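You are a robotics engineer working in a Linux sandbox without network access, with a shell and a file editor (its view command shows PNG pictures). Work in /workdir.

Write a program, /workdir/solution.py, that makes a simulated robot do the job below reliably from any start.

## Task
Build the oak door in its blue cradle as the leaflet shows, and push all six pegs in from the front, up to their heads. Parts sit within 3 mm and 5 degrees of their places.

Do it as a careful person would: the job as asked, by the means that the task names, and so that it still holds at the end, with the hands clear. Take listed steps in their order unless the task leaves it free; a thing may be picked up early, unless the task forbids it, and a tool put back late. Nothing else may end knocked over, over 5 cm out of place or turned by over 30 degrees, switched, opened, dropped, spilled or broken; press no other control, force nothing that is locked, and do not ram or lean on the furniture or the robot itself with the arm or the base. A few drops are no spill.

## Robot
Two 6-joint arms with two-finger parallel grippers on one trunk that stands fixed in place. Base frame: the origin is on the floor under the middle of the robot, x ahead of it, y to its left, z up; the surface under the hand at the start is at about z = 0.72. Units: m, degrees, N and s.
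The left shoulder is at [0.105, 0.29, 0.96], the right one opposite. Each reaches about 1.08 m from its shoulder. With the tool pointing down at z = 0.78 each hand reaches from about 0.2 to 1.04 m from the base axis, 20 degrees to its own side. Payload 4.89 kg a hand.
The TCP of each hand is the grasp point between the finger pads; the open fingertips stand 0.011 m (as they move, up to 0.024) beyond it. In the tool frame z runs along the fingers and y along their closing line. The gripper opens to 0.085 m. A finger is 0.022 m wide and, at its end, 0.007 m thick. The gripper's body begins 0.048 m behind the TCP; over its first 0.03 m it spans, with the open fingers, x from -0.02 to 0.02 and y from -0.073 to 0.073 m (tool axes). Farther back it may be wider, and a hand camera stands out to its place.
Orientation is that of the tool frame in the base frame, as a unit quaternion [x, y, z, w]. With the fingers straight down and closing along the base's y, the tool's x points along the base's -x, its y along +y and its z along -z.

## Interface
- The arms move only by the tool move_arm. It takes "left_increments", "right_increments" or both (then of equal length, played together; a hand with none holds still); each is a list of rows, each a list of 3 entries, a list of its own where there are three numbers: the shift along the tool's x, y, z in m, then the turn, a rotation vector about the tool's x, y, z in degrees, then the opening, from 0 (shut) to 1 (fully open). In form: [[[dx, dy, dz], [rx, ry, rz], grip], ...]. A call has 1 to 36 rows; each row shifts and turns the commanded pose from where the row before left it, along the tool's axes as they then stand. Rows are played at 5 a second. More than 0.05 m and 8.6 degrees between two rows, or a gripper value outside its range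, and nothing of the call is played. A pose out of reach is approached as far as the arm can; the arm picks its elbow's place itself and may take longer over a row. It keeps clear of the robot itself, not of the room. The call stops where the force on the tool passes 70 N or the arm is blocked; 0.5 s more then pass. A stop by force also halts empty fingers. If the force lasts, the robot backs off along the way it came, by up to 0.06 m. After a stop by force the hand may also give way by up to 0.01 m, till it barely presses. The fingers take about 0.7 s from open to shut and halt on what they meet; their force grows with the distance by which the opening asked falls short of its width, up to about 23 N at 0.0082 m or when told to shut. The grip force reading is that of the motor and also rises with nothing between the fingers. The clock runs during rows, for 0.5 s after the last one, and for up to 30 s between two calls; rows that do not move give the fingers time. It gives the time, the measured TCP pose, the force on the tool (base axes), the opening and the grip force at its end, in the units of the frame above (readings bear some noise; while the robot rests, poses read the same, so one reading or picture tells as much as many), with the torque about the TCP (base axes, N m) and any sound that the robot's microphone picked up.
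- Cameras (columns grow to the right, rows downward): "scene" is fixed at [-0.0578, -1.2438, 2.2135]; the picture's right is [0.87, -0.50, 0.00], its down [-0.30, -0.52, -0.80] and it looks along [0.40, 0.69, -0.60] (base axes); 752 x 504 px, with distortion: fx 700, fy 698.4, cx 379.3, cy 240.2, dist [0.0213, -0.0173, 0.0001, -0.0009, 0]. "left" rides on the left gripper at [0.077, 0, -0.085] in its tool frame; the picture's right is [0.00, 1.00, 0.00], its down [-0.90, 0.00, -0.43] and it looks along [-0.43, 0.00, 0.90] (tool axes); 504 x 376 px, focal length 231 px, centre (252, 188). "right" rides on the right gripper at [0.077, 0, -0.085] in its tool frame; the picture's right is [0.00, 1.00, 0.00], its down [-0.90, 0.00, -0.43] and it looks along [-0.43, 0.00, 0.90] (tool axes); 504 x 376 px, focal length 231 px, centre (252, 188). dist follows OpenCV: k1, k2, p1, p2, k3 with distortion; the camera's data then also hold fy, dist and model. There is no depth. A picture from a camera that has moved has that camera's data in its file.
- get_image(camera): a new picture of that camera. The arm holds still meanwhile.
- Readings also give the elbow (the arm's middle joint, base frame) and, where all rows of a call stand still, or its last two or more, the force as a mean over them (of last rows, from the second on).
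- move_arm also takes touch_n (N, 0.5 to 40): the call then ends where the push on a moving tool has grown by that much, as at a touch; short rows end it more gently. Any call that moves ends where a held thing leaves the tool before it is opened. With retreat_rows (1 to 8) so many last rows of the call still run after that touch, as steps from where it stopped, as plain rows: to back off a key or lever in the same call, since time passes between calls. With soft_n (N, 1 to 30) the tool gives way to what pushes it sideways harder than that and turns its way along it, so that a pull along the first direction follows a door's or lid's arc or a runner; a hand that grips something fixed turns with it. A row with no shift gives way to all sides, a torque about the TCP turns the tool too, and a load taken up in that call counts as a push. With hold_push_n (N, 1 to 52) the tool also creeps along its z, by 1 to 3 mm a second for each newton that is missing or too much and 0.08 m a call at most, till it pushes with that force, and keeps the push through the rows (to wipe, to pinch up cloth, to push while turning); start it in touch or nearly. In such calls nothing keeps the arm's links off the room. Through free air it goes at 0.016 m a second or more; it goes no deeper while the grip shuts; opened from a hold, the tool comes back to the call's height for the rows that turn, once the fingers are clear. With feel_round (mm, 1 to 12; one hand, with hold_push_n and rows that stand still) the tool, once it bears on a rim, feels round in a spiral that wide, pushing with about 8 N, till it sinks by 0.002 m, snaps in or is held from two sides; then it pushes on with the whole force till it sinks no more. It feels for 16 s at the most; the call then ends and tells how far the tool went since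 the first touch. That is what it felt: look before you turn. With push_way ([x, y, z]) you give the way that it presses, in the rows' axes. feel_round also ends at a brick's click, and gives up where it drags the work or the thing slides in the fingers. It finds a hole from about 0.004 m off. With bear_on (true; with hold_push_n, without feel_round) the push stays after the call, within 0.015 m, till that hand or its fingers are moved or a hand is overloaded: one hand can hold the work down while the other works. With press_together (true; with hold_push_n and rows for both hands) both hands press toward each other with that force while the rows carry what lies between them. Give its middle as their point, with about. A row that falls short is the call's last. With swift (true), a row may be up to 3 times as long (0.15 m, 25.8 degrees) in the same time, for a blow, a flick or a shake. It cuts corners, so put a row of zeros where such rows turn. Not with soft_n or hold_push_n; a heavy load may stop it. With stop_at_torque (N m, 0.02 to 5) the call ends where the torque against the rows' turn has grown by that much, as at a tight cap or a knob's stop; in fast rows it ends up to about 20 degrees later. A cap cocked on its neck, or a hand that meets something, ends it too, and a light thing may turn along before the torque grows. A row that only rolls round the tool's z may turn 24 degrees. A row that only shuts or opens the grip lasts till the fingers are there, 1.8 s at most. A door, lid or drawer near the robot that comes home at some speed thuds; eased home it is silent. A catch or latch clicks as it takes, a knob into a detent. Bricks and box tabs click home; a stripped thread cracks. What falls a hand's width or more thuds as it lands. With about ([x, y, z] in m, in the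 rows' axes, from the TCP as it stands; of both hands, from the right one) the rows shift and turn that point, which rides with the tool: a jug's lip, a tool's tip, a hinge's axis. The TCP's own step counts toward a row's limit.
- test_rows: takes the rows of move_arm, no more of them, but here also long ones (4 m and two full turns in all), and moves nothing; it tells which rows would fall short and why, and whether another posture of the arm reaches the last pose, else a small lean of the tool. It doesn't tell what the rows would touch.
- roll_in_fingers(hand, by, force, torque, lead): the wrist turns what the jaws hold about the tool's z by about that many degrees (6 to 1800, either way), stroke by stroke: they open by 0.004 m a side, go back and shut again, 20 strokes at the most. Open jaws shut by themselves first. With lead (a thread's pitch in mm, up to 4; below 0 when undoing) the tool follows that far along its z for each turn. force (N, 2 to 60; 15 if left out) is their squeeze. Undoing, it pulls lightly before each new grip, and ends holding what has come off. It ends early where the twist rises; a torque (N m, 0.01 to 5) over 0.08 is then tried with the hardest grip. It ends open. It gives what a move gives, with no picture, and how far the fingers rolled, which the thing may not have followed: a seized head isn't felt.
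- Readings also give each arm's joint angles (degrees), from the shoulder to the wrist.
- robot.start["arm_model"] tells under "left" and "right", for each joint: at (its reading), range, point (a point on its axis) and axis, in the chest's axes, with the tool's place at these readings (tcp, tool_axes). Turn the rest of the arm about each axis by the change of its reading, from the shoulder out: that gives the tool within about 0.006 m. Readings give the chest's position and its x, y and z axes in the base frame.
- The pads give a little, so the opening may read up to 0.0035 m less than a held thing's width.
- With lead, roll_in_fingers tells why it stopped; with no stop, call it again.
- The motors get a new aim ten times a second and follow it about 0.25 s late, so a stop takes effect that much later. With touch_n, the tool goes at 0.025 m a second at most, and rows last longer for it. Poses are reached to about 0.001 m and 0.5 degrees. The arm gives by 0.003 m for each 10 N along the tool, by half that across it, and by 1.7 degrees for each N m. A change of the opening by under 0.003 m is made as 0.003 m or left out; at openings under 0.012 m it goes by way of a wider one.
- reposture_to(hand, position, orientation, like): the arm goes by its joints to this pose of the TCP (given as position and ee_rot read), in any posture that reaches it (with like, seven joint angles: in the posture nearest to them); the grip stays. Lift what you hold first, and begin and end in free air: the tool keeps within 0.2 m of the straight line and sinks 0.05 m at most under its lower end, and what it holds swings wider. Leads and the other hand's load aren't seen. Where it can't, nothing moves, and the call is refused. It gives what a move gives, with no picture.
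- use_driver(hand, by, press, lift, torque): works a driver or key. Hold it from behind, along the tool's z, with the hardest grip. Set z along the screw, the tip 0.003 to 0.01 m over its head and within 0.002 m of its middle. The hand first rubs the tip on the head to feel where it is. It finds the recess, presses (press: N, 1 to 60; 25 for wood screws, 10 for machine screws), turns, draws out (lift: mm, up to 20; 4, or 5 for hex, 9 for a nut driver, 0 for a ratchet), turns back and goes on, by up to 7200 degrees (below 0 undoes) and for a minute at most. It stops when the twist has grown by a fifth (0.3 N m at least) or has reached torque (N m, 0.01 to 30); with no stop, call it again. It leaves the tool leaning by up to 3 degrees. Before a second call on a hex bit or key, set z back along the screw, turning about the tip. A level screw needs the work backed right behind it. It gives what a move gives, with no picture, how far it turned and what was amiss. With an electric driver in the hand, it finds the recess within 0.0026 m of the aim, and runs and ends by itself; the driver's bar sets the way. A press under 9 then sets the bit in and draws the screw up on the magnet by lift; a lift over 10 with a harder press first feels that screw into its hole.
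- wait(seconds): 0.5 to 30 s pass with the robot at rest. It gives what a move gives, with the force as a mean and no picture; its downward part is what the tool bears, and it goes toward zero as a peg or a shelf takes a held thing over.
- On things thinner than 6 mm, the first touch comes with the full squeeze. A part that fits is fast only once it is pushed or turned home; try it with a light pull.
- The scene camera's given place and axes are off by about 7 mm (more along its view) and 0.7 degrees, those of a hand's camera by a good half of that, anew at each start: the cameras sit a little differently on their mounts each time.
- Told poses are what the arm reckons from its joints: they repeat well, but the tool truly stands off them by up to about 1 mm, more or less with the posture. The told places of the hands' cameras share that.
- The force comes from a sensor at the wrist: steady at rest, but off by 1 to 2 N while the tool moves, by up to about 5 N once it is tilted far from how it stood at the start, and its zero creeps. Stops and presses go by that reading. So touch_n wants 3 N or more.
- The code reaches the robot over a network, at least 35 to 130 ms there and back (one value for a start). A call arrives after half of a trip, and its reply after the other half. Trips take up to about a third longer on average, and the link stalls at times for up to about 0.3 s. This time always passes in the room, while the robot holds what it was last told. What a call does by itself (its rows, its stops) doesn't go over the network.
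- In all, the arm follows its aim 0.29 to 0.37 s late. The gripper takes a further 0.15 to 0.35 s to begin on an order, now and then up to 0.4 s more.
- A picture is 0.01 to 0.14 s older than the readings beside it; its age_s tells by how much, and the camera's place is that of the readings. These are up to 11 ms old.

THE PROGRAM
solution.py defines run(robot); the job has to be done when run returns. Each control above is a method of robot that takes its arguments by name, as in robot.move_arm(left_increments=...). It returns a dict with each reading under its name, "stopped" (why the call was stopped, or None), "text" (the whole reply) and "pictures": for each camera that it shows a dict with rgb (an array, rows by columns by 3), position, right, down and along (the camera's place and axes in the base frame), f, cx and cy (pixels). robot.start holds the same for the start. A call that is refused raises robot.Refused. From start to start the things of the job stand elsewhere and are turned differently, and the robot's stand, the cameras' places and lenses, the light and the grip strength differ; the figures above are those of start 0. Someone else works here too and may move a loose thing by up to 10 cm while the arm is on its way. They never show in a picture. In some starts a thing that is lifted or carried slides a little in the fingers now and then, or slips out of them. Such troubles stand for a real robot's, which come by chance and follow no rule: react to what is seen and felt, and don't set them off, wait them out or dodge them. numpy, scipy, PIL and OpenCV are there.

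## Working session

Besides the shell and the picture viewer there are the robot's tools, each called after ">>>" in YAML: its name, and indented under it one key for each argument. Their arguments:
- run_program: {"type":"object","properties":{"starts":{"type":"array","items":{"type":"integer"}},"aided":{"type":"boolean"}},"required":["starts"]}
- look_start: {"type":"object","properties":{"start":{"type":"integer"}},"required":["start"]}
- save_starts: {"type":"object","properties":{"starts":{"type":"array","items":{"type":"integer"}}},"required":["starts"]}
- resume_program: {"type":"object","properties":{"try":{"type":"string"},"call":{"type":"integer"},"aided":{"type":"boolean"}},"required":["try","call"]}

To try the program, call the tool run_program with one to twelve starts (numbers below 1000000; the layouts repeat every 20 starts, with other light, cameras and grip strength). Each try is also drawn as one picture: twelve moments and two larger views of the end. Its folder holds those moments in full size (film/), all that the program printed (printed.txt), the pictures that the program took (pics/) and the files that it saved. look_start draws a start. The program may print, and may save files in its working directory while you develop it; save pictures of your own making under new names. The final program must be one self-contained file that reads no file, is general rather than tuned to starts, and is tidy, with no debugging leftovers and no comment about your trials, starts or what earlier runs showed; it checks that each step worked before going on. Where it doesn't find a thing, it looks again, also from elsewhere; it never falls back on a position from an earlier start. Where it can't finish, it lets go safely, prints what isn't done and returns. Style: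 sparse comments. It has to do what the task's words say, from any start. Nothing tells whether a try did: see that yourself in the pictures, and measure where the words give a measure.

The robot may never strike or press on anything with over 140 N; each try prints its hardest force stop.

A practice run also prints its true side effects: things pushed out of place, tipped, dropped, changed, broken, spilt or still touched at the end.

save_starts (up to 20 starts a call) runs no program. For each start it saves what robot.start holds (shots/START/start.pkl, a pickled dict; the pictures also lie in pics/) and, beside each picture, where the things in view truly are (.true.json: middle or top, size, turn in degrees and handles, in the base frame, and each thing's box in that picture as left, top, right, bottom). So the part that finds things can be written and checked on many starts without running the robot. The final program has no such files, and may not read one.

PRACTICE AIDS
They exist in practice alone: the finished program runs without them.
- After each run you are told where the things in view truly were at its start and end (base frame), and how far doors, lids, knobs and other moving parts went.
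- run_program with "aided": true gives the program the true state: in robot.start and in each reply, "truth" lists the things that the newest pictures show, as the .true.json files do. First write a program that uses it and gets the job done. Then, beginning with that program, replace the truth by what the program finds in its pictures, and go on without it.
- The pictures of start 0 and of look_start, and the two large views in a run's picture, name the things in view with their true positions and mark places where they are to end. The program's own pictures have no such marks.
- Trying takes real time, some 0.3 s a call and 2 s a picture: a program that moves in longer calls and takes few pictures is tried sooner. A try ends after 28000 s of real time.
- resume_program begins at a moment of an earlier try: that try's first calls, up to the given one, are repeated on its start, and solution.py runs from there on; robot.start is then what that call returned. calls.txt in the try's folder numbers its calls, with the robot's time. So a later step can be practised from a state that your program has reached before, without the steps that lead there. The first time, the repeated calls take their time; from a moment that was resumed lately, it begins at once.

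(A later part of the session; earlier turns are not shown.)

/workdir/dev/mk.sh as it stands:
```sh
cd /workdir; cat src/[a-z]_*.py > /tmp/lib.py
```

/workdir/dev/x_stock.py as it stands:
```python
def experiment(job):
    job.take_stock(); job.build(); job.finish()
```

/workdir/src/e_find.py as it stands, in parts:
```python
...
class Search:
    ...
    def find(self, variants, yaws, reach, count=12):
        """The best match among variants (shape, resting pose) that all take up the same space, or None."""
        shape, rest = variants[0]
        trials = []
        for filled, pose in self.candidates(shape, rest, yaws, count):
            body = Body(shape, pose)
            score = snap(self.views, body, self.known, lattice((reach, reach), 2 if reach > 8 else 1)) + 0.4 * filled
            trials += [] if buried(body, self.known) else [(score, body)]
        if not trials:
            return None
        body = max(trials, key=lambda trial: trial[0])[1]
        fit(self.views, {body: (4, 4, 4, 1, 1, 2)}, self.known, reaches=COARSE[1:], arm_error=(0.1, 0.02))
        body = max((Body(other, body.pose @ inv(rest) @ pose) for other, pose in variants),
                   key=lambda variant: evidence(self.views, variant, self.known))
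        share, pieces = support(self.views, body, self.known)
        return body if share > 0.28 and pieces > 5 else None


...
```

```bash
cd /workdir; sed -i 's/share > 0.28 and pieces > 5 else None/share > 0.28 and pieces > 3 else None/' src/e_find.py; sh dev/mk.sh; cat /tmp/z9.py; cat /tmp/x_stock.py; ls runs/039_start187; tail -40 runs/039_start187/log.txt 2>/dev/null | cut -c1-200
```

```text
exec(open('/workdir/dev/ld.py').read())
class R: pass
runs=sorted(glob.glob('/workdir/runs/038_*')+glob.glob('/workdir/runs/039_*'))
for run in runs[int(sys.argv[1])::2]:
    k=int(run.split('start')[1])
    if not os.path.exists(f'/workdir/shots/{k}'): continue
    r=R(); r.start=pickle.load(open(f'/workdir/shots/{k}/start.pkl','rb')); job=Job(r)
    V,B,d=loadfit(run+'/tour1.pkl')
    for v,e in zip(V,d['views']): v.mount=job.hands[e['side']].mount
    job.tour=lambda *a:V; job.take_stock=lambda:print('  TAKE STOCK'); t=time.time(); job.survey(); C=trueC(k)
    P=lambda s:np.array(sorted([apply(inv(C),p.pose[:3,3]) for p in job.loose if p.shape in s],key=lambda p:p[0]*(s[0] is not PEG)+p[1]/9))
    e=[abs(P([PEG])-[(-149,-425+38*i,33) for i in range(6)]).max(),abs(P([END_RAIL,CENTRE_RAIL])-[(-180+100*i,290,103) for i in range(3)]).max(),abs(P([PANEL])-[(-50,-320,78.5),(30,-320,78.5)]).max()]
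    old=pickle.load(open(sorted(glob.glob(run+'/state0*.pkl'))[0],'rb'))['loose']
    es=max(min(abs(p.pose-np.array(q)).max() for n,q in old[:2]) for p in job.loose[:2])
    print(k,np.round(e,1),'stiles %.1f'%es,'centre x',P([CENTRE_RAIL])[0,0].round(),'racks',len(job.racks),'least pieces %.0f'%min(support(V,p,job.scene())[1] for p in job.loose),'%.0fs'%(time.time()-t),flush=True)
def experiment(job):
    n=len(job.placed); due=job.due
    job.take_stock()
    job.due=lambda: due() if len(job.placed)<=n else []
    job.build()
calls.txt
film
film.png
fit001.pkl
fit001_0.jpg
fit001_1.jpg
fit002.pkl
fit002_0.jpg
fit002_1.jpg
fit003.pkl
fit003_0.jpg
fit003_1.jpg
fit004.pkl
fit004_0.jpg
fit004_1.jpg
fit005.pkl
fit005_0.jpg
fit006.pkl
fit006_0.jpg
fit007.pkl
fit007_0.jpg
fit007_1.jpg
fit008.pkl
fit008_0.jpg
fit008_1.jpg
fit009.pkl
fit009_0.jpg
fit009_1.jpg
fit010.pkl
fit010_0.jpg
fit011.pkl
fit011_0.jpg
fit011_1.jpg
fit012.pkl
fit012_0.jpg
fit012_1.jpg
fit013.pkl
fit013_0.jpg
fit013_1.jpg
fit014.pkl
fit014_0.jpg
fit015.pkl
fit015_0.jpg
fit015_1.jpg
fit016.pkl
fit016_0.jpg
fit016_1.jpg
fit017.pkl
fit017_0.jpg
fit017_1.jpg
fit018.pkl
fit018_0.jpg
fit018_1.jpg
fit019.pkl
fit019_0.jpg
fit020.pkl
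fit020_0.jpg
fit021.pkl
fit021_0.jpg
fit021_1.jpg
fit022.pkl
fit022_0.jpg
fit022_1.jpg
fit023.pkl
fit023_0.jpg
fit023_1.jpg
fit024.pkl
fit024_0.jpg
fit024_1.jpg
log.txt
pics
printed.txt
solution.py
state018.pkl
state030.pkl
state045.pkl
state053.pkl
state060.pkl
state083.pkl
state093.pkl
state100.pkl
state116.pkl
state125.pkl
state142.pkl
state151.pkl
state164.pkl
state179.pkl
state189.pkl
state197.pkl
state220.pkl
state230.pkl
state240.pkl
state248.pkl
state266.pkl
state277.pkl
state283.pkl
state286.pkl
state305.pkl
state315.pkl
state317.pkl
state340.pkl
state342.pkl
state365.pkl
state367.pkl
state386.pkl
state388.pkl
state411.pkl
state413.pkl
state432.pkl
state434.pkl
state457.pkl
state459.pkl
state478.pkl
state480.pkl
state503.pkl
state505.pkl
state528.pkl
state530.pkl
state549.pkl
state551.pkl
state572.pkl
state574.pkl
state597.pkl
tour1.pkl
tour10.pkl
tour11.pkl
tour12.pkl
tour13.pkl
tour14.pkl
tour15.pkl
tour16.pkl
tour17.pkl
tour18.pkl
tour19.pkl
tour2.pkl
tour20.pkl
tour3.pkl
tour4.pkl
tour5.pkl
tour6.pkl
tour7.pkl
tour8.pkl
tour9.pkl
   #551 t1222 r n3 at [-511.7 -790.   389.1] err [-0.4  0.2 -0.6] 0.5° F [ 0.  -0.5 -0.2] w19.6  
!! TROUBLE the left hand has no free way
== recover real 1250s
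== take_stock real 1250s
   #552 t1226 l n13 at [-189.2  244.3  362.4] err [ 0.3  0.6 -1.3] 0.3° F [-1.7 -1.9  0.2] w19.6  
   #554 t1228 l n9 at [-175.4   22.6  321.4] err [-0.8 -0.5 -0.9] 0.4° F [-0.8 -0.9  1. ] w19.6  
   #556 t1230 l n7 at [-219.3 -103.6  329.5] err [ 0.1 -0.3 -0.1] 0.4° F [-0.3 -0.5  1.2] w19.6  
   #558 t1234 l n16 at [-193.8  304.4  523.6] err [1.4 0.3 1.5] 0.3° F [-0.8 -1.4 -0.1] w19.6  
   #560 t1237 l n10 at [-261.7  429.5  334.3] err [ 0.2 -0.2 -0.5] 0.3° F [-0.7 -1.   0.7] w19.6  
   #562 t1241 l n16 at [-509.8   88.6  389.1] err [ 0.7 -1.2 -0.6] 0.3° F [-0.1 -1.   0.3] w19.6  
   #563 t1245 r n16 at [-212.9 -466.3  355.2] err [ 0.4 -0.4  1.1] 0.3° F [-1.7  0.9  0.5] w19.6  
   #565 t1247 r n7 at [-264.8 -337.6  356.6] err [-0.1 -0.3  0.4] 0.2° F [-1.8  0.3  1.2] w19.6  
   #567 t1250 r n7 at [-291.8 -316.8  389.9] err [ 0.2 -0.5 -0.2] 0.4° F [-1.4 -0.4  0.1] w19.6  
   #569 t1252 r n8 at [-405.3 -179.8  448.8] err [-0.4  0.6  0.5] 0.3° F [-1.3  0.   0.6] w19.6  
   #571 t1255 r n12 at [-252.  -421.1  356.2] err [-0.  -0.4 -0.4] 0.2° F [-0.8 -0.5  0.7] w19.6  
== free_up real 1276s
== rake real 1276s
   #573 t1262 r n15 at [-511.8 -790.   390.8] err [-0.5  0.2  1.1] 0.2° F [-0.2 -0.4  0.6] w19.6  
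   #574 t1263 r n3 at [-511.5 -789.9  390.7] err [-0.2  0.3  1. ] 0.2° F [-0.2 -0.4  0.5] w19.6  
!! TROUBLE the left hand has no free way
== recover real 1278s
== take_stock real 1278s
   #575 t1267 l n14 at [-206.5  316.9  310. ] err [ 0.8 -0.2 -0.1] 0.2° F [-1.3 -1.6  0.8] w19.6  
   #577 t1269 l n7 at [-212.4  166.1  330.7] err [ 0.6  0.  -0.2] 0.2° F [-0.8 -0.7  0.8] w19.6  
   #579 t1271 l n8 at [-172.5  -32.   322.2] err [-0.3 -0.8 -0.1] 0.2° F [-1.  -0.5  0.4] w19.6  
   #581 t1273 l n7 at [-216.2 -168.   361.3] err [-1.5 -0.6  0.2] 0.1° F [-0.6 -0.4  0.9] w19.6  
   #583 t1277 l n15 at [-147.8  225.5  421.8] err [ 0.8  0.9 -0.8] 0.4° F [-0.7 -1.   0.5] w19.6  
   #585 t1280 l n8 at [-219.4  385.2  352.1] err [0.6 0.4 0.1] 0.4° F [-0.5 -1.3  0.7] w19.6  
   #587 t1283 l n15 at [-510.2   89.6  389.2] err [ 0.3 -0.2 -0.5] 0.3° F [-0.2 -0.8  0.3] w19.6  
   #588 t1287 r n16 at [-199.7 -477.   353.8] err [ 0.4 -0.5 -0.3] 0.4° F [-2.2  0.9  1.4] w19.6  
   #590 t1289 r n6 at [-243.  -361.4  357.4] err [-0.3 -0.1  1.2] 0.2° F [-2.   0.4  0.4] w19.6  
   #592 t1292 r n7 at [-284.5 -346.2  389.6] err [-0.  -0.8 -0.5] 0.3° F [-1.7 -0.1  0.7] w19.6  
   #594 t1294 r n5 at [-316.6 -265.5  406.8] err [0.5 1.  0.2] 0.2° F [-2.   0.3  1.1] w19.6  
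   #596 t1296 r n10 at [-225.6 -474.   324.1] err [ 0.  -1.1 -0.1] 0.3° F [-1.4  0.1  0.8] w19.6  
== free_up real 1297s
== rake real 1297s
   #598 t1302 r n14 at [-512.8 -788.8  388.5] err [-1.5  1.4 -1.2] 0.4° F [-0.6 -0.6  0.6] w19.6  
   #599 t1303 r n3 at [-511.6 -790.   389.9] err [-0.3  0.2  0.2] 0.3° F [-0.2  0.3  0. ] w19.6  
!! TROUBLE the left hand has no free way
done real 1299s
```

```bash
cd /workdir; cat src/h_job.py
```

```text
# ---------------------------------------------------------------- choosing grips

AROUND = [apply(turn(Z, yaw), X) for yaw in range(0, 360, 45)]
WAYS_OUT = [[48 * Z]] + [[reach * way + 8 * Z, reach * way + 48 * Z] for reach in (15, 40, 75) for way in AROUND]
ATTITUDES = [turn(Z, yaw) @ turn(Y, pitch) @ turn(X, roll)
             for yaw in range(0, 360, 30) for pitch in range(-90, 91, 30) for roll in range(0, 360, 30)]


def ranked(plans):
    return sorted((plan for plan in plans if plan.cost < np.inf), key=lambda plan: plan.cost)


class Planner(Bench):
    def room(self, part, offsets, bodies=None):
        """The least distance from a part at any of these offsets to some bodies, or to all others."""
        return spacing(part.shape, [self.along(offset) @ part.pose for offset in offsets], bodies or self.scene(part))

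    def way_out(self, part):
        """The offsets by which a part comes free of what holds it, or None where it is hemmed in."""
        for step in STEPS:
            off = apply(inv(self.cradle.pose), part.pose[:3, 3]) - step.pose[:3, 3]
            inside = norm(np.cross(off, step.out)) < 12 and -4 < off @ step.out < norm(step.way[-1])
            if inside and step.shape is part.shape:
                return [offset - step.out * (off @ step.out) for offset in step.way[::-1]]
        if self.racked(part):
            return [-38 * X - 2.5 * Z if part.shape is PEG else 48 * Z]
        tall = [Body(LEAFLET, self.cradle.pose), *self.placed.values()]
        for way in sorted(WAYS_OUT, key=lambda way: -min(35, self.room(part, way[-1:], tall))):
            offsets = np.r_[np.linspace(0 * X, way[0], 5)[1:], np.linspace(way[0], way[-1], 4)]
            if self.room(part, offsets) > -2.5:
                return way
        return None

    def lifting(self, part, tool, width, way):
        """The tool's poses along a way out; it goes higher by as much as the part droops once it is gripped."""
        gripped = tool @ squared(inv(tool) @ part.pose, width)
        droop = max(0, (part.corners() - apply(gripped, part.shape.corners))[:, 2].max() - 3)
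        return [self.along(offset) @ tool for offset in way[:-1] + [way[-1] + droop * Z]]

    def effort(self, hand, poses, opening, part):
        """How awkward some tool poses at a part are for a hand; infinite where it can't take them."""
        qs = [hand.chain.joints(T) for T in poses]
        if any(q is None for q in qs):
            return np.inf
        spheres = hand.spheres(qs, opening)
        room = min(clearance(*spheres, self.obstacles(part)), gap(spheres, hand.other.parked) - 25)
        if room < 0.5:
            return np.inf
        slack = np.minimum(qs - LIMITS[:, 0], LIMITS[:, 1] - qs).min(0)
        across = max(0, -poses[0][1, 3] * hand.chain.mirror[1])
        return max(0, 10 - room) / 4 + np.clip(25 - slack, 0, None).sum() / 8 + across / 300

    def pickings(self, part, plans):
        """Those of some plans by which a part can be taken from where it lies, easiest first."""
        way, found = self.way_out(part), []
        for plan in plans if way else []:
            pose = part.pose @ inv(plan.hold)
            if pose[2, 2] < 0.05:
                poses = [pose, pose @ shift(-STANDOFF * Z)] + self.lifting(part, pose, plan.width, way)
                effort = self.effort(plan.hand, poses, opening_for(part.shape, plan.width), part) + self.doubt()
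                found.append(plan._replace(cost=plan.cost + effort))
        return ranked(found)

    def any_plans(self, shape, hands):
        return [Plan(option.cost, hand, option.hold, option.width) for hand in hands for option in any_grips(shape)]

    def seat(self, step, hold):
        """The tool's pose with the part home, or with the fingers at the door where they cover a peg's shaft."""
        proud = apply(inv(hold), box(11, 0, fingertip(10)))[:, 0].max() + 4 if step.shape is PEG else 0
        return self.along(max(0, proud) * step.out) @ self.goal(step) @ inv(hold) if -8 < proud < 10 else None

    def seat_effort(self, hand, part, step, hold, width):
        seat = self.seat(step, hold)
        if seat is None or seat[2, 2] > -0.25:
            return np.inf
        way = [self.along(offset) @ self.goal(step) @ inv(hold) for offset in step.way]
        return self.effort(hand, [seat, seat @ shift(-STANDOFF * Z)] + way, opening_for(part.shape, width), part)

    def open_steps(self, part, steps):
        """The steps that take this part and that no other part is in the way of."""
        others = [other for other in self.loose if other is not part]
        return [step for step in steps if step.shape is part.shape and spacing(
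            step.shape, [self.along(share * step.way[-1]) @ self.goal(step) for share in (0, 0.5, 1)], others) > 1]

    def seatings(self, hands, part, steps):
        """The grips with which a part can be brought to a seat, easiest first."""
        plans = []
        for (rank, step), hand, option in itertools.product(enumerate(steps), hands, GRIPS[part.shape]):
            hold = option.hold @ step.facing
            cost = 10 * rank + option.cost + self.seat_effort(hand, part, step, hold, option.width)
            plans += [Plan(cost, hand, hold @ same, option.width) for same in SYMMETRY[part.shape]]
        return ranked({(p.hand, tuple(p.hold.round(2).flat)): p for p in ranked(plans)[::-1]}.values())

    def meeting(self, part, giving, takings, tries=6):
        """A plan for the taker and a pose of the part at which one hand can pass it to the other, or None."""
        margin = 2 * MARGIN[part.shape]
        middle = apply(self.cradle.pose, (-170, np.clip(-self.cradle.pose[1, 3], -330, 200), 0))

        def spheres(plan):
            balls = hand_balls(round(plan.width + margin))[0]
            centres = [apply(inv(plan.hold), balls[:, :3] - back * Z) for back in (0, 20, STANDOFF)]
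            return np.vstack(centres), np.tile(balls[:, 3], 3)

        apart = (t for t in takings if t.hand is not giving.hand and gap(spheres(giving), spheres(t)) > 12)
        for taking in itertools.islice(apart, tries):
            both, options = (giving, taking), []
            for height, attitude in itertools.product((200, 300), ATTITUDES):
                pose = shift(middle + height * Z) @ attitude
                tools = [pose @ inv(plan.hold) for plan in both]
                if max(tool[2, 2] for tool in tools) > 0.1:
                    continue
                qs = [[plan.hand.chain.joints(tool @ shift(-back * Z)) for back in (0, STANDOFF)]
                      for plan, tool in zip(both, tools)]
                if all(q is not None for q in qs[0] + qs[1]):
                    slack = np.minimum(qs - LIMITS[:, 0], LIMITS[:, 1] - qs).min()
                    options.append((min(slack, 35) - height / 20 - self.doubt(), pose, qs))
            for _, pose, qs in sorted(options, key=lambda option: -option[0])[:30]:
                arms = [plan.hand.spheres(q, plan.width + margin) for plan, q in zip(both, qs)]
                links = [plan.hand.chain.balls(q, ROUGH_HAND[3:]) for plan, q in zip(both, qs)]
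                rooms = [clearance(*arm, self.obstacles(part)) for arm in arms]
                rooms += [gap(arms[0], links[1]), gap(arms[1], links[0])]
                if min(spacing(part.shape, [pose], self.obstacles(part)), *rooms) > 30:
                    return taking, pose
        return None

    def resting_place(self, hand, steps):
        """An open place on the table for the held part, if possible one from which it can go straight to its seat."""
        part, options = hand.load, []
        for rest, yaw in itertools.product(QUARTER_TURNS, range(0, 90, 30)):
            attitude = turn(Z, yaw) @ rest
            if (attitude @ inv(hand.hold))[2, 2] < -0.4:
                lo, hi = np.sort(apply(attitude, part.shape.corners), axis=0)[[0, -1]]
                xs, ys = np.arange(-302 - lo[0], -60, 45), np.arange(-500 - lo[1], 500 - hi[1], 60)
                for x, y in itertools.product(xs, ys):
                    pose = self.cradle.pose @ shift(x, y, 6 - lo[2]) @ attitude
                    room = spacing(part.shape, [pose], self.scene(part))
                    toppling = 200 + abs(x + 140) + abs(y) / 4 if hi[2] > 30 else 0
                    cost = abs(pose[1, 3]) / 15 - min(room, 100) + toppling + 5 * self.doubt()
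                    options += [(cost, pose @ inv(hand.hold))] * int(room > 15)
        opening, held = opening_for(part.shape, hand.width), part.pose
        easy = (T for _, T in sorted(options, key=lambda option: option[0])
                if self.effort(hand, [T, T @ shift(-STANDOFF * Z), shift(50 * Z) @ T], opening, part) < 6)
        tools, finals = list(itertools.islice(easy, 12)), self.seatings(self.hands, part, steps)
        for tool in tools:
            part.pose = shift(-6 * Z) @ tool @ hand.hold
            if self.pickings(part, finals):
                tools = [tool]
                break
        part.pose = held
        if not tools:
            raise Trouble("there is no room to put the part down")
        return tools[0]

    def lie_of(self, panel):
        """A fallen panel's pose in the cradle's frame, x towards the door and z up, and its length along that x."""
        local = inv(self.cradle.pose) @ panel.pose
        flat = (T for T in QUARTER_TURNS if abs(T[0, 2]) > 0.5)
        turned = max(flat, key=lambda T: (local @ T)[0, 0] + 9 * (local @ T)[2, 2])
        return local @ turned, 2 * abs(turned[:3, 0]) @ PANEL.hi

    def openings(self, part):
        """The offsets by which a fallen part can slide to an open place on the table, the best first."""
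        corners = apply(inv(self.cradle.pose), part.corners())
        offsets = [reach * way for reach in (60, 170) for way in AROUND[2:7] if corners[:, 2].min() < 15]
        free = [offset for offset in offsets if (corners + offset)[:, 0].min() > -300 and self.room(part, [offset]) > 8
                and self.room(part, np.outer((0.2, 0.4, 0.6, 0.8), offset)) > min(0, self.room(part, [0 * X])) - 1.5]
        return sorted(free, key=lambda offset: norm(offset) + offset[0] / 3 - min(60, self.room(part, [offset])))

    def shoves(self, part, offset):
        """Paths in the cradle's frame along which the shut fingertips would push a part by an offset."""
        lie, way, balls = Body(part.shape, inv(self.cradle.pose) @ part.pose), offset / norm(offset), hand_balls(1)[0]
        heights = [height for height in (3, 15, 30) if height < lie.corners()[:, 2].max() - 5]
        edge = np.cross(way, Z) * np.ptp(lie.corners() @ np.cross(way, Z)) / 2
        for aside, height, lean, yaw in itertools.product((0, -0.5, 0.5), heights, (0, 15, 30, 45), (0, 90)):
            tool = turn(Y, 180 - lean) @ turn(Z, yaw)
            middle = lie.pose[:3, 3] + aside * edge - apply(tool, fingertip(1) * Z)
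            tool = shift(*middle[:2], height - (apply(tool, balls[:, :3])[:, 2] - balls[:, 3]).min()) @ tool
            touching = (way * back for back in range(-200, 0, 3)
                        if clearance(apply(tool, balls[:, :3]) + way * back, balls[:, 3], [lie]) < 5)
            for start in itertools.islice(touching, 1):
                yield [shift(start + more) @ tool for more in (50 * Z, 0, offset / 2, offset + 5 * way)]

    def easiest(self, part, opening, path):
        """The hand that best takes a path given in the cradle's frame, with its poses, or None."""
        options = [(hand, self.cradle.pose @ np.array(path) @ flip) for hand in self.hands for flip in SYMMETRY[STILE]]
        costs = [self.effort(hand, poses, opening, part) + self.doubt() for hand, poses in options]
        return options[np.argmin(costs)] if min(costs) < np.inf else None


# ---------------------------------------------------------------- handling parts

LANE = -110


class Handler(Planner):
    def pick(self, part, plan):
        hand, giver = plan.hand, self.holder()
        if not giver:
            self.park(hand.other)
        self.move(hand, part.pose @ inv(plan.hold) @ shift(-STANDOFF * Z), opening_for(part.shape, plan.width))
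        before, scene, views = part.pose, self.scene(), [hand.look()]
        if giver:
            views.append(giver.look())
            self.find_in_fingers(giver, views)
        elif part.shape is STILE:
            hand.claim = [hand.chain.joints(part.pose @ inv(plan.hold))]
            views += filter(None, [self.glance(hand.other, part.pose[:3, 3], 0, 38, 330)])
            hand.claim = []
            snap(views, part, scene, lattice((0, 110), 1), part.pose, 0.01)
        snap(views, part, scene, lattice((6, 6), 1), reluctance=0.05)
        fit(views, {part: (1.5, 0.5)}, scene, reaches=COARSE[1:], arm_error=(0.2, 0.04))
        if giver:
            giver.hold = inv(giver.pose) @ part.pose
        if support(views, part, scene)[0] < 0.27 or abs(part.corners() - apply(before, part.shape.corners)).max() > 12:
            raise Trouble("the part isn't where it was")
        grasp = part.pose @ inv(plan.hold)
        hand.slide(grasp @ shift(-0.75 * STANDOFF * Z), 6)
        hand.aim = between(hand.aim, hand.pose, 0.6)
        hand.slide(grasp, 5, touch_n=8)
        self.take(part, plan)

    def take(self, part, plan):
        """Closes the fingers on a part and lifts it free."""
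        hand, giver, opening = plan.hand, self.holder(), plan.hand.opening
        way = self.way_out(part) or WAYS_OUT[0]
        if norm((hand.pose - part.pose @ inv(plan.hold))[:3, 3]) < 4:
            hand.set_opening(0)
        slant = np.sqrt(1.001 - abs(plan.hold[1, :3]).max() ** 2)
        if not -7.5 < hand.width - plan.width < 2 + 14 * slant or hand.width < 6:
            hand.set_opening(opening)
            hand.back_off()
            raise Trouble("the fingers didn't close on the part")
        if giver:
            self.release(giver)
        lifting = self.lifting(part, hand.aim, plan.width, way)
        hand.load, hand.hold = part, squared(inv(hand.pose) @ part.pose, plan.width)
        if giver:
            return self.park(giver)
        self.park(hand.other)
        for pose in lifting:
            if hand.slide(pose, 6, touch_n=20):
                self.release(hand)
                raise Trouble("the part didn't come free")

    def release(self, hand):
        opening = opening_for(hand.load.shape, hand.width)
        hand.load = None
        hand.set_opening(opening)
        hand.back_off()

    def find_in_fingers(self, hand, views):
        """Searches the ways in which a part can slide between the pads; gives how firmly its pose is then known."""
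        part, pads = hand.load, hand.pose @ shift((fingertip(hand.width) - 8) * Z)
        step = np.degrees(2 / norm(part.shape.hi))
        slides = lattice((30, 0, 30, 0, 12), (2, 1, 2, 1, step, 1))
        slides[:, [0, 2]] -= 2 * np.round(9 * pads[2, [0, 2]])
        part.pose = hand.pose @ hand.hold
        others = self.scene(part)
        if snap(views, part, others, slides, pads, 0.1) < 0.45:
< truncated lines 262-314 >
...t(part, 1, path) for path in paths)), None)
        if found:
            hand, (above, start, _, end) = found
            self.setbacks += 1
            self.hover(hand, 0, above)
            if hand.slide(start, 5, touch_n=5):
                raise Trouble("the fingertips didn't get behind the part")
            hand.slide(end, 4, touch_n=12)
            part.pose = shift((hand.pose - start)[:3, 3]) @ part.pose
            self.take_stock()
        return bool(found)

    def rake(self, panel):
        """Draws a fallen panel off the cradle by the edge of its raised field; tells whether it could be tried."""
        lie, length = self.lie_of(panel)
        draw = (apply(inv(self.cradle.pose), panel.corners())[:, 0].max() - PLATE_FRONT + 12) / max(lie[0, 0], 0.7)
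        lean = turn(Z, np.degrees(np.arctan2(lie[1, 0], lie[0, 0]))) @ pad_at(35, 0, 1)
        points = apply(lie, [(length / 2 - 10, 0, 40), (length / 2 - 10, 0, 8), (length / 2 - 10 - draw, 0, 7)])
        found = self.easiest(panel, 1, [shift(point) @ lean for point in points])
        drawn = self.along(-draw * X) @ panel.pose
        if not found or spacing(PANEL, [drawn], [part for part in self.loose if part is not panel]) < 0:
            return False
        hand, (above, start, end) = found
        self.feel_down(hand, 0, above, start)
        hand.slide(end @ inv(start) @ hand.aim, 3, touch_n=15)
        self.take_stock()
        return True

    def tip_up(self, panel):
        """Pushes a flat panel to the cradle, tips it up on one pad and takes it; tells whether it could be tried."""
        lie, length = self.lie_of(panel)
        behind = apply(inv(self.cradle.pose), panel.corners())[:, 0].min() - 7
        pivot, (arc, raised) = shift(PLATE_FRONT, np.clip(lie[1, 3], -170, 170), 5.4), tipping_arc(length)
        path = [shift(behind, lie[1, 3], height) @ pad_at(18, 2.5, WIDE) for height in (45, 5.4)]
        found = self.easiest(panel, WIDE, path + [pivot @ T for T in arc])
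        if not found:
            return False
        hand, (above, start, *arc) = found
        self.feel_down(hand, WIDE, above, start)
        level = shift((hand.aim - start)[2, 3] * Z + 0.7 * Z)
        hand.slide(level @ start, 2)
        hand.slide(level @ self.along(25 * X) @ arc[0], 3, touch_n=6)
        short = (hand.aim - arc[0])[:3, 3] @ self.cradle.pose[:3, 0] + 2
        if abs(short) > 4 or lie[0, 0] < 0.98:
            self.take_stock()
            return True
        level = level @ self.along(short * X)
        hand.follow([hand.aim] + [level @ T for T in arc], 4)
        panel.pose = level @ self.cradle.pose @ pivot @ raised @ inv(self.cradle.pose @ lie) @ panel.pose
        self.take(panel, Plan(0, hand, inv(hand.aim) @ panel.pose, 14))
        return True


# ---------------------------------------------------------------- the job

AIMS = [(0, 0), (0, 0), (0, 1.5), (0, -1.5), (1.5, 0), (-1.5, 0)]


class Job(Handler):
    def fetch(self, steps):
        """Picks up a part for one of these steps, if possible with a grip that takes it to its seat."""
        def turn_of(part):
            wanted = [step.shape for step in steps].index(part.shape)
            in_seat = any(norm((part.pose - self.goal(step))[:3, 3]) < 30 for step in steps)
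            return not in_seat, wanted, part.pose[0, 3] - part.pose[1, 3] / 9

        parts = [p for p in self.loose if p.pose[2, 3] > 0 and any(p.shape is step.shape for step in steps)]
        finals = {}
        for part in sorted(parts, key=turn_of):
            finals[part] = self.seatings(self.hands, part, self.open_steps(part, steps))
            for plan in self.pickings(part, finals[part]):
                return self.pick(part, plan)
        for part in filter(finals.get, finals):
            plans = self.pickings(part, self.any_plans(part.shape, self.hands))
            passable = (plan for plan in plans[:60] if part.shape is not PEG and self.meeting(part, plan, finals[part]))
            for plan in itertools.chain(passable, plans):
                return self.pick(part, plan)
        if not any(self.free_up(part) for part in finals):
            raise Trouble(f"no hand can take a part for the {steps[0].name}")

    def free_up(self, part):
        """Does something about a part that no hand can take as it lies; tells whether there was anything to try."""
        if part.shape is PANEL:
            on_cradle = apply(inv(self.cradle.pose), part.corners())[:, 0].max() > PLATE_FRONT + 2
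            if self.rake(part) if on_cradle else self.tip_up(part):
                return True
        near = {other: spacing(other.shape, [other.pose], [part]) for other in self.loose if other is not part}
        for other in sorted(near, key=near.get):
            if near[other] < 75 and other.shape is not PEG:
                for plan in self.pickings(other, self.any_plans(other.shape, self.hands)):
                    self.pick(other, plan)
                    return True
        return self.shove(part)

    def over(self, hand, step, offset):
        return self.along(offset) @ self.goal(step) @ inv(hand.hold)

    def witness(self, hand, point):
        """This hand's view of a point of its load and the other hand's, which looks along the closing line."""
        sideways = abs(hand.pose[:3, 1] @ self.cradle.pose[:3, 1]) > 0.7
        way = (76 * hand.chain.mirror[1], 22, 200) if sideways else (0, 20, 260)
        screens = self.scene(hand.load) + [Body(hand_shape(round(hand.width)), hand.pose)]
        other = self.glance(hand.other, point, *way, screens)
        hand.claim = []
        return [hand.look()] + [other] * bool(other)

    def locate(self, hand, views):
        """Measures the held part against the door; tells how far it is from where it was thought to be."""
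        part, before = hand.load, hand.load.corners()
        if self.measure(views, part, self.find_in_fingers(hand, views)) < 0.2:
            raise Trouble("the part doesn't show in the fingers")
        turn_right(views, part, self.scene())
        hand.hold = inv(hand.pose) @ part.pose
        return abs(part.corners() - before).max()

    def line_up(self, hand, step):
        if step.shape is PEG:
            return self.line_up_peg(hand, step)
        for _ in range(3):
            self.carry(hand, self.over(hand, step, step.way[0]))
            seat = self.seat(step, hand.hold)
            hand.claim = [q for q in map(hand.chain.joints, (seat, seat @ shift(-STANDOFF * Z))) if q is not None]
            foot = hand.load.pose[:3, 3] - (abs(step.out) @ step.shape.hi - 3) * step.out
            if self.locate(hand, self.witness(hand, foot)) < 5 or not self.can_seat(hand, step):
                break

    def line_up_peg(self, hand, step):
        """A peg shows poorly against the door, so it is measured against the bare table first."""
        peg = hand.load
        spots = [self.cradle.pose @ shift(x, step.pose[1, 3] + y, 25)
                 for y, x in itertools.product(sorted(range(-320, 321, 40), key=abs), (-180, -230))]
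        bare = [T @ inv(hand.hold) for T in spots if spacing(PEG, [T, T @ shift(65, 0, -20)], self.scene(peg)) > 40]
        easy = next((T for T in bare if self.effort(hand, [T], 20, peg) < 5 + self.doubt()), None)
        if easy is None:
            raise Trouble("there is no bare table to look at the peg against")
        self.move(hand, easy)
        if trace_peg(hand.look(), peg) < 2:
            raise Trouble("the peg doesn't show in the fingers")
        hand.hold = inv(hand.pose) @ peg.pose
        if self.can_seat(hand, step):
            self.carry(hand, self.over(hand, step, step.way[0]))
            view = hand.look()
            self.measure([view])
            hand.hold = inv(hand.pose) @ view.hand.pose @ hand.hold

    def can_seat(self, hand, step):
        return self.seat_effort(hand, hand.load, step, hand.hold, hand.width) < np.inf

    def place(self, hand, step):
        """Lines the held part up by eye and pushes it home; after a miss it backs off and looks again."""
        part = hand.load
        for offset in AIMS:
            self.line_up(hand, step)
            if not self.can_seat(hand, step):
                return
            home = self.insert(hand, step, offset @ np.array([Y, np.cross(step.out, Y)]))
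            if home and step.shape is PEG:
                return self.press_home(hand, step)
            if home and self.looks_seated(hand, step):
                self.release(hand)
                return self.check(step, part)
            for point in step.way[::-1]:
                pose = self.over(hand, step, point)
                if (pose - hand.pose)[:3, 3] @ self.along(step.out)[:3, 3] > -3:
                    hand.slide(pose, 5, touch_n=20)
        raise Trouble(f"the {step.name} doesn't go in")

    def insert(self, hand, step, aside):
        *way, last = [self.over(hand, step, point + aside) for point in step.way]
        if any(hand.slide(pose, 4, touch_n=6) for pose in way):
            return False
        hand.settle(last, self.along(8 * step.out)[:3, 3], 0.6 if step.shape is PEG else 1)
        seat, out = self.seat(step, hand.hold), self.along(step.out)[:3, 3]

        def short():
            return out @ (hand.pose - seat)[:3, 3] + step.sway

        def push(force):
            return hand.slide(shift(-(short() + 3 + step.sway / 2) * out) @ hand.aim, 2.5, touch_n=force)

        home = 9.5 if step.shape is PEG else 3.5
        push(6)
        if step.shape is PEG and short() > 17:
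            return False
        # Each stop leaves the hand where the chamfers have steered it, so a new push goes on from there.
        for force in (10, 13, 13) if short() > home or step.shape is PEG else ():
            if not push(force) or short() < home:
                break
        if short() > home and step.shape is not PEG:
            hand.play([hand.aim] * 3, hold_push_n=10, feel_round=3, push_way=(-out @ hand.aim[:3, :3]).tolist())
            hand.aim = hand.pose
            push(12)
        return short() < home

    def press_home(self, hand, step):
        """Lets go of a peg in its hole, presses on it with the shut fingertips and counts it if it feels home."""
        peg, hand.load, out = hand.load, None, self.along(step.out)[:3, 3]
        hand.set_opening(opening_for(PEG, hand.width))
        corner = min(apply(hand.aim, box(11, 0, fingertip(0))), key=out.dot)
        home = shift(apply(self.goal(step), PEG.lo * X) - corner) @ hand.aim
        hand.slide(shift(16 * out) @ home, 6)
        hand.set_opening(0)
        for force in (14, 24):
            hand.slide(shift(-(10 + step.sway) * out) @ home, 2.5, touch_n=force)
            # The fingertips' round corners sink in a little.
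            proud = out @ (hand.pose - home)[:3, 3] + step.sway + 1.5
            if proud < 2.5:
                break
        hand.slide(shift(12 * out) @ home, 4)
        hand.back_off()
        peg.pose = shift(proud * out) @ self.goal(step) if proud > -4 else NOWHERE
        if not -4 < proud < 3:
            raise Trouble(f"the {step.name} isn't home")
        self.count(step, peg)

    def looks_seated(self, hand, step):
        """Whether the part has come along with the hand, so that it is safe to let go."""
        self.locate(hand, [hand.look(), hand.other.look()])
        return norm((hand.load.pose - self.goal(step))[:3, 3]) < 6

    def check(self, step, part):
        """Counts a step as done if its part shows in its seat."""
        part.pose, views = self.goal(step), [hand.look() for hand in self.hands]
        snap(views, part, self.scene(), np.outer(range(-1, 16), np.r_[step.out, 0, 0, 0]), self.cradle.pose, 0.02)
        if self.measure(views, part, (2, 0.6)) < 0.25:
            raise Trouble(f"the {step.name} doesn't show in its place")
        turn_right(views, part, self.scene())
        off = (part.corners() - apply(self.goal(step), part.shape.corners)) @ self.cradle.pose[:3, :3]
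        if (off @ step.out).max() > (4.8 if step.shape is PANEL else 3.3) or abs(off).max() > 5.5:
            raise Trouble(f"the {step.name} isn't home")
        self.count(step, part)

    def count(self, step, part):
        self.loose.remove(part)
        self.placed[step], self.setbacks = part, 0

    def advance(self, steps):
        """Does the next thing that one of these steps needs."""
        hand = self.holder()
        if hand is None:
            return self.fetch(steps)
        part = hand.load
        steps = self.open_steps(part, steps)
        for step in steps:
            effort, same = min(((self.seat_effort(hand, part, step, hand.hold @ same, hand.width), same)
                                for same in SYMMETRY[part.shape]), key=lambda option: option[0])
            if effort < np.inf:
                hand.hold, part.pose = hand.hold @ same, part.pose @ same
                return self.place(hand, step)
        if not (steps and part.shape is not PEG and self.hand_over(hand, steps)):
            self.setbacks += 1
            self.set_down(hand, steps)

    def recover(self, steps):
        """Finds out how things stand after a setback; a part that keeps giving trouble is put down."""
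        hand = self.holder()
        if hand:
            part, around = hand.load, self.obstacles(hand.load)
            if min(spacing(part.shape, [part.pose], around), hand.rooms([hand.angles], around)[0]) < 5:
                hand.slide(shift(25 * Z) @ hand.aim, 4, touch_n=6)
            if self.setbacks % 3 == 0:
                self.set_down(hand, steps)
            elif part.shape is not PEG:
                self.locate(hand, self.witness(hand, part.pose[:3, 3]))
        if not self.holder():
            self.take_stock()

    def build(self):
        trouble = None
        for _ in range(150):
            steps = self.due()
            if not steps:
                return
            if self.setbacks > 14:
                raise trouble or Trouble(f"nothing that was tried brought the {steps[0].name} to its place")
            try:
                (self.recover if trouble else self.advance)(steps)
                trouble = None
            except Trouble as setback:
                trouble, self.setbacks = setback, self.setbacks + 1

    def finish(self):
        """Puts down whatever is held and takes the hands away, as far as that can be done."""
        for action, hand in itertools.product((self.put_away, self.withdraw, self.park), self.hands):
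            with suppress(Trouble, self.robot.Refused):
                action(hand)

    def put_away(self, hand):
        if hand.load:
            self.set_down(hand)


def run(robot):
    job = Job(robot)
    try:
        job.survey()
        job.build()
    except (Trouble, robot.Refused) as trouble:
        print("Stopped:", trouble)
    job.finish()
    left = [step.name for step in STEPS if step not in job.placed]
    print("Not done: " + ", ".join(left) if left else "The door is built and all six pegs are in.")
```

```bash
cd /workdir; grep -n -E "^==|^!!|DROP|drop" runs/039_start187/log.txt | sed -n 1,70p | cut -c1-160; export OMP_NUM_THREADS=1 OPENBLAS_NUM_THREADS=1; (timeout 500 python3 /tmp/z9.py 0 > /tmp/z0.txt 2>&1 & timeout 500 python3 /tmp/z9.py 1 > /tmp/z1.txt 2>&1; wait); cat /tmp/z0.txt /tmp/z1.txt
```

```text
11:== pick stile left  cost 0.0 w22 z [ 0. -0. -1.] cam [-0.11 -0.99  0.  ] real 72s
23:== place lower stile left z [-0. -0. -1.] cam [ 0. -1.  0.]
34:== looks_seated real 127s
42:== pick end left  cost 0.0 w45 z [ 0.5  -0.   -0.86] cam [-0.86  0.   -0.5 ] real 135s
51:== place left rail left z [ 0.5   0.   -0.87] cam [-0.87 -0.   -0.5 ]
54:  DROP left rail from [-79. 158. 215.]
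58:!! TROUBLE the part slipped out of the fingers
59:== recover real 148s
60:== take_stock real 148s
82:== pick end left  cost 0.0 w45 z [ 0.5  -0.01 -0.86] cam [-0.86  0.01 -0.5 ] real 236s
90:== place left rail left z [ 0.5   0.   -0.87] cam [-0.87 -0.   -0.5 ]
102:== looks_seated real 259s
110:== pick centre left  cost 0.0 w45 z [ 0.5  -0.01 -0.87] cam [-0.87  0.01 -0.5 ] real 264s
120:== place centre rail left z [ 0.5   0.   -0.87] cam [-0.87 -0.   -0.5 ]
133:== looks_seated real 287s
141:== pick end left  cost 0.0 w22 z [ 0.24  0.67 -0.71] cam [0.24 0.67 0.71] real 296s
151:== hand_over real 305s
154:== pick end right giver cost 4.2 w45 z [-0.43  0.5  -0.75] cam [0.25 0.86 0.44] real 312s
167:== place right rail right z [ 0.87  0.   -0.5 ] cam [-0.5  -0.   -0.87]
178:== looks_seated real 345s
186:== pick panel left  cost 2.1 w14 z [ 0.   -0.21 -0.98] cam [-0.   -0.98  0.21] real 353s
197:== place left panel left z [-0.    0.21 -0.98] cam [-0.    0.98  0.21]
202:  DROP left panel from [-32.  78. 306.]
206:!! TROUBLE the part slipped out of the fingers
207:== recover real 377s
208:== take_stock real 377s
236:== pick panel left  cost 6.7 w14 z [ 0.   -0.41 -0.91] cam [-0.01 -0.91  0.41] real 653s
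245:== place left panel left z [-0.    0.41 -0.91] cam [-0.    0.91  0.41]
258:== looks_seated real 694s
266:== free_up real 713s
267:== rake real 713s
269:== pick stile left  cost 0.0 w22 z [ 0.01  0.71 -0.71] cam [0.01 0.71 0.71] real 721s
281:== set_down real 741s
288:== free_up real 792s
289:== rake real 792s
293:!! TROUBLE the left hand has no free way
294:== recover real 795s
295:== take_stock real 795s
313:== free_up real 990s
314:== rake real 990s
317:!! TROUBLE the left hand has no free way
318:== recover real 993s
319:== take_stock real 993s
332:== free_up real 1024s
333:== rake real 1024s
336:!! TROUBLE the left hand has no free way
337:== recover real 1027s
338:== take_stock real 1027s
351:== free_up real 1053s
352:== rake real 1053s
355:!! TROUBLE the left hand has no free way
356:== recover real 1055s
357:== take_stock real 1055s
368:== free_up real 1075s
369:== rake real 1075s
372:!! TROUBLE the left hand has no free way
373:== recover real 1077s
374:== take_stock real 1077s
387:== free_up real 1101s
388:== rake real 1101s
391:!! TROUBLE the left hand has no free way
392:== recover real 1103s
393:== take_stock real 1103s
404:== free_up real 1124s
405:== rake real 1124s
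408:!! TROUBLE the left hand has no free way
409:== recover real 1126s
410:== take_stock real 1126s
423:== free_up real 1146s
424:== rake real 1146s
172 [0.6 0.9 0.7] stiles 0.0 centre x 21.0 racks 11 least pieces 21 16s
174 [0.7 0.7 0.5] stiles 0.0 centre x 20.0 racks 11 least pieces 8 18s
176 [0.5 0.6 0.8] stiles 0.0 centre x 20.0 racks 11 least pieces 17 19s
178 [1.5 1.4 1. ] stiles 0.0 centre x 19.0 racks 11 least pieces 20 18s
180 [0.6 0.8 0.7] stiles 0.0 centre x 20.0 racks 11 least pieces 18 18s
182 [1.  1.2 0.5] stiles 0.0 centre x 20.0 racks 11 least pieces 13 18s
184 [1.  0.5 1. ] stiles 0.0 centre x 20.0 racks 11 least pieces 29 18s
186 [0.6 0.8 0.6] stiles 0.0 centre x 20.0 racks 11 least pieces 18 18s
188 [0.6 0.4 0.6] stiles 0.0 centre x 20.0 racks 11 least pieces 17 19s
190 [0.8 0.7 0.2] stiles 0.0 centre x 20.0 racks 11 least pieces 16 21s
193 [0.6 0.6 0.7] stiles 0.0 centre x 21.0 racks 11 least pieces 21 19s
173 [0.8 1.1 0.8] stiles 0.0 centre x 21.0 racks 11 least pieces 10 17s
175 [0.5 0.2 0.3] stiles 0.0 centre x 20.0 racks 11 least pieces 25 19s
177 [1.  1.3 1.2] stiles 0.0 centre x 21.0 racks 11 least pieces 19 19s
179 [0.8 1.3 1.2] stiles 0.0 centre x 21.0 racks 11 least pieces 23 18s
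181 [0.6 0.7 0.7] stiles 0.0 centre x 21.0 racks 11 least pieces 29 18s
183 [0.7 0.5 0.5] stiles 0.0 centre x 21.0 racks 11 least pieces 17 18s
185 [0.3 0.3 0.6] stiles 0.0 centre x 20.0 racks 11 least pieces 14 19s
187 [0.7 0.7 0.9] stiles 0.0 centre x 20.0 racks 11 least pieces 15 18s
189 [0.4 1.1 0.7] stiles 0.0 centre x 21.0 racks 11 least pieces 7 17s
191 [0.7 0.9 1. ] stiles 0.0 centre x 20.0 racks 11 least pieces 14 21s
```

```bash
cd /workdir; sed -n 275,295p runs/039_start187/log.txt | cut -c1-170; python3 dev/res.py 039_start187 283 /tmp/x_stock.py; tail -5 solution.py; cat dev/wrap.py | head -80
```

```text
   #273 t684 l n4 at [-191.5  -67.3   61.1] err [-0.2 -0.1 -0.1] 0.3° F [ 0.3 -1.   1.6] w39.6  
   #274 t686 l n9 at [-191.4  -44.    37.6] err [-0.4 -0.7  0.2] 0.3° F [ 0.4 -1.2  1.5] w39.6 {'touch_n': 8} 
   #275 t688 l n4 at [-191.3  -44.    37.8] err [-0.3 -0.7  0.4] 0.4° F [ 0.4 -0.7  2.2] w22.0  
   #276 t693 r n19 at [-510.6 -790.5  389.2] err [ 0.7 -0.3 -0.5] 0.2° F [-0.3 -0.2  0.1] w19.6  
   #277 t696 l n11 at [-190.9  -44.    85.7] err [ 0.1 -0.7  0.3] 0.5° F [ 0.5 -1.1 -1.6] w22.0 {'touch_n': 20} 
   free_up -> True
== set_down real 741s
   #278 t708 l n17 at [-246.1 -172.5  271.5] err [ 0.8 -0.5  0.3] 0.3° F [-0.2 -1.  -2.1] w22.0  
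   #279 t712 l n16 at [-291.5 -304.5   84.1] err [-0.5 -0.1  0.3] 0.1° F [-0.3 -2.7 -1.7] w22.0  
   #280 t714 l n9 at [-291.2 -304.8   44. ] err [-0.2 -0.4  0.2] 0.1° F [-0.6 -3.3 -1.8] w22.0 {'touch_n': 5} 
   #281 t716 l n10 at [-290.9 -305.3   38.2] err [ 0.1 -0.9  9.4] 0.1° F [-0.5 -2.3 -1.1] w22.0 {'touch_n': 4} stopped in row 6 (left hand): the force on the tool changed
   #282 t718 l n4 at [-290.8 -305.2   38. ] err [ 0.1  0.1 -0.2] 0.0° F [-0.4 -2.7  0.3] w39.6  
   #283 t720 l n7 at [-290.4 -273.3   69.3] err [ 0.5  0.1 -0.6] 0.2° F [-0.6 -3.2  0.1] w39.6  
== free_up real 792s
== rake real 792s
   #284 t727 l n18 at [-509.5   90.   390. ] err [1.  0.2 0.3] 0.3° F [-0.1 -1.2  0.2] w39.6  
   #285 t728 l n4 at [-509.5   89.4  389.9] err [ 0.2 -0.6 -0. ] 0.5° F [-0.3 -0.8  0.2] w19.6  
   #286 t730 r n3 at [-510.4 -790.4  389.1] err [ 0.9 -0.2 -0.6] 0.3° F [0.  0.1 0.8] w19.6  
!! TROUBLE the left hand has no free way
== recover real 795s
== take_stock real 795s
def experiment(job):
    n=len(job.placed); due=job.due
    job.take_stock()
    job.due=lambda: due() if len(job.placed)<=n else []
    job.build()


# ======== development logging
import pickle, traceback, time, os
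np.set_printoptions(suppress=True, linewidth=220, precision=2)
_log = open("log.txt", "w"); _n = {"calls": 0, "fit": 0, "job": None, "t0": time.time()}
NM = {STILE: "stile", END_RAIL: "end", CENTRE_RAIL: "centre", PANEL: "panel", PEG: "peg", CRADLE: "cradle"}
def log(*a): print(*a, file=_log, flush=True)
def rel(T):
    return untwist(inv(_n["job"].cradle.pose) @ T)
class Spy:
    def __init__(s, r): s.r = r; s.start = r.start; s.Refused = r.Refused
    def __getattr__(s, k):
        def f(**kw):
            _n["calls"] += 1; rep = getattr(s.r, k)(**kw); _n["rep"] = rep
            if "truth" in rep and k == "get_image": _n["truth"] = rep["truth"]
            return rep
        return f
_play = Hand.play
def play(self, poses, **o):
    try: st = _play(self, poses, **o)
    except Trouble: log("   #%d lost at" % _n["calls"], rel(self.pose)[:3].round(0), _n["rep"]["stopped"], "of", len(poses), "thud" * ("thud" in _n["rep"]["text"])); raise
    rep = _n["rep"]
    snd = [l for l in rep["text"].split("\n") if any(w in l.lower() for w in ("sound", "heard", "click", "thud"))]
    log("   #%d t%.0f %s n%d" % (_n["calls"], rep["clock"], self.side[0], len(poses)), "at", rel(self.pose)[:3].round(1), "err", (self.pose - poses[-1])[:3, 3].round(1),
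        "%.1f°" % norm(untwist(inv(self.pose) @ poses[-1])[3:]), "F", self.force.round(1), "w%.1f" % self.width, o or "", (st or "")[:90], *snd)
    return st
Hand.play = play
def overlay(view, bodies, scene, sc=2):
    im = cv2.resize(view.image.astype(np.uint8)[:, :, ::-1], None, fx=sc, fy=sc, interpolation=cv2.INTER_CUBIC)
    for i, b in enumerate(bodies):
        P, D = view.outline(b, scene)
        a, c = [(view.project(P + q * .25 * D) + .5) * sc - .5 for q in (-1, 1)]
        for p, q in zip(a, c): cv2.line(im, tuple((p * 16).astype(int)), tuple((q * 16).astype(int)), (0, 255, 0) if i == 0 else (255, 255, 0), 1, cv2.LINE_AA, 4)
    return cv2.rotate(im, cv2.ROTATE_180)
SHAPES = {v: k for k, v in list(globals().items()) if isinstance(v, Shape)}
def pack(views, bodies):
    return dict(views=[dict(rgb=v.image.astype(np.uint8), f=v.focal, c=v.centre, side=int(v.mount is _n["job"].hands[1].mount), mount=v.mount.pose, hands=[b.pose for b in v.hands], w=v.widths) for v in views],
                bodies=[(SHAPES.get(b.shape), b.pose) for b in bodies])
_look = Hand.look
def look(self, *a):
    v = _look(self, *a); v.widths = [round(h.width) for h in (self, self.other)]; return v
Hand.look = look
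_fit = fit
def fit(views, loose, scene, anchors=(), *a, **kw):
    job = _n["job"]
    if not job.seen or _n.get("quiet") or len(views) > 3: return _fit(views, loose, scene, anchors, *a, **kw)
    _n["fit"] += 1; before = {b: b.pose for b in list(loose) + [v.hand for v in views]}
    everything = list(dict.fromkeys(list(loose) + list(anchors) + scene)); data = pack(views, everything); data.update(truth=_n.get("truth"), n=len(loose), anchors=len(anchors), sig=list(loose.values()))
    pickle.dump(data, open("fit%03d.pkl" % _n["fit"], "wb"))
    out = _fit(views, loose, scene, anchors, *a, **kw)
    for b in loose:
        if b.shape and b is list(loose)[0]: log("  fit%03d" % _n["fit"], NM.get(b.shape), rel(b.pose).round(1), "moved", np.r_[(b.pose - before[b])[:3, 3], untwist(inv(before[b]) @ b.pose)[3:]].round(1), "sup", np.round([support([v], b, scene) for v in views], 2).tolist())
    if 0: log("         views moved", *[np.r_[(v.hand.pose - before[v.hand])[:3, 3], untwist(inv(before[v.hand]) @ v.hand.pose)[3:]].round(2) for v in views])
    for i, v in enumerate(views): cv2.imwrite("fit%03d_%d.jpg" % (_n["fit"], i), overlay(v, [b for b in list(loose) + list(anchors) if b.shape], list(loose)[:1] + scene))
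    return out
_pick = Job.pick
def pick(self, part, plan):
    G = part.pose @ inv(plan.hold)
    log("== pick", NM[part.shape], plan.hand.side, "giver" * bool(plan.hand.other.load), "cost %.1f w%.0f z" % (plan.cost, plan.width), G[:3, 2], "cam", G[:3, 0], "real %.0fs" % (time.time() - _n["t0"]))
    return _pick(self, part, plan)
Job.pick = pick
_place = Job.place
def place(self, hand, step):
    G = self.goal(step) @ inv(hand.hold); log("== place", step.name, hand.side, "z", G[:3, 2], "cam", G[:3, 0]); return _place(self, hand, step)
Job.place = place
_fif = Job.find_in_fingers
def fif(self, hand, views):
    b = hand.load.pose; pads = hand.pose @ shift((fingertip(hand.width) - 8) * Z); out = _fif(self, hand, views)
    log("  slid", untwist(inv(pads) @ hand.load.pose @ inv(b) @ pads)[[0, 2, 4]].round(1), "views", len(views)); return out
Job.find_in_fingers = fif
_trace = trace_peg
def trace_peg(view, peg):
    _n["fit"] += 1; b = peg.pose; data = pack([view], [peg] + _n["job"].scene(peg)); data.update(truth=_n.get("truth")); pickle.dump(data, open("fit%03d.pkl" % _n["fit"], "wb"))
    s = _trace(view, peg); cv2.imwrite("fit%03d_0.jpg" % _n["fit"], overlay(view, [peg], [peg]))
    log("  trace%03d score %.2f" % (_n["fit"], s), rel(peg.pose).round(1), "moved", untwist(inv(b) @ peg.pose).round(1)); return s
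_press = Job.press_home
def press_home(self, hand, step):
    _n["press"] = step
    try: _press(self, hand, step)
```

>>> resume_program:
  try: "039_start187"
  call: 283
  aided: false

```text
start 187: the program ran to its end; ended at 1031 s after 121 calls; force stops 0; side effects: none; picture: runs/042_start187/film.png
truly, at the start (base frame, m): grooved door stile middle [0.78, 0.378, 0.742], turned -96.0 degrees; grooved door stile middle [0.705, 0.324, 0.742], turned -93.0 degrees; end door rail middle [0.71, 0.64, 0.823], turned -90.0 degrees; centre door rail middle [0.91, 0.64, 0.823], turned -90.0 degrees; end door rail middle [0.81, 0.64, 0.823], turned -90.0 degrees; raised door panel middle [0.84, 0.03, 0.798], turned -90.0 degrees; raised door panel middle [0.92, 0.03, 0.798], turned -90.0 degrees; square headed peg middle [0.741, 0.115, 0.753], turned -90.0 degrees; square headed peg middle [0.741, 0.077, 0.753], turned -90.0 degrees; square headed peg middle [0.741, 0.039, 0.753], turned -90.0 degrees; square headed peg middle [0.741, 0.001, 0.753], turned -90.0 degrees; square headed peg middle [0.741, -0.037, 0.753], turned -90.0 degrees; square headed peg middle [0.741, -0.075, 0.753], turned -90.0 degrees
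truly, at the end (base frame, m): grooved door stile middle [0.89, 0.351, 0.792], turned -90.0 degrees; grooved door stile middle [0.6, 0.026, 0.742], turned 90.0 degrees; end door rail middle [0.89, 0.193, 0.88], turned 90.0 degrees; centre door rail middle [0.89, 0.35, 0.88], turned -89.0 degrees; end door rail middle [0.89, 0.509, 0.88], turned -90.0 degrees; raised door panel middle [0.89, 0.271, 0.879], turned -90.0 degrees; raised door panel middle [0.89, 0.431, 0.879], turned 90.0 degrees; square headed peg middle [0.741, 0.115, 0.753], turned -90.0 degrees; square headed peg middle [0.741, 0.077, 0.753], turned -90.0 degrees; square headed peg middle [0.741, 0.039, 0.753], turned -90.0 degrees; square headed peg middle [0.741, 0.001, 0.753], turned -90.0 degrees; square headed peg middle [0.741, -0.037, 0.753], turned -90.0 degrees; square headed peg middle [0.741, -0.075, 0.753], turned -90.0 degrees; door leaflet middle [1.069, 0.039, 0.853], turned -91.0 degrees
```

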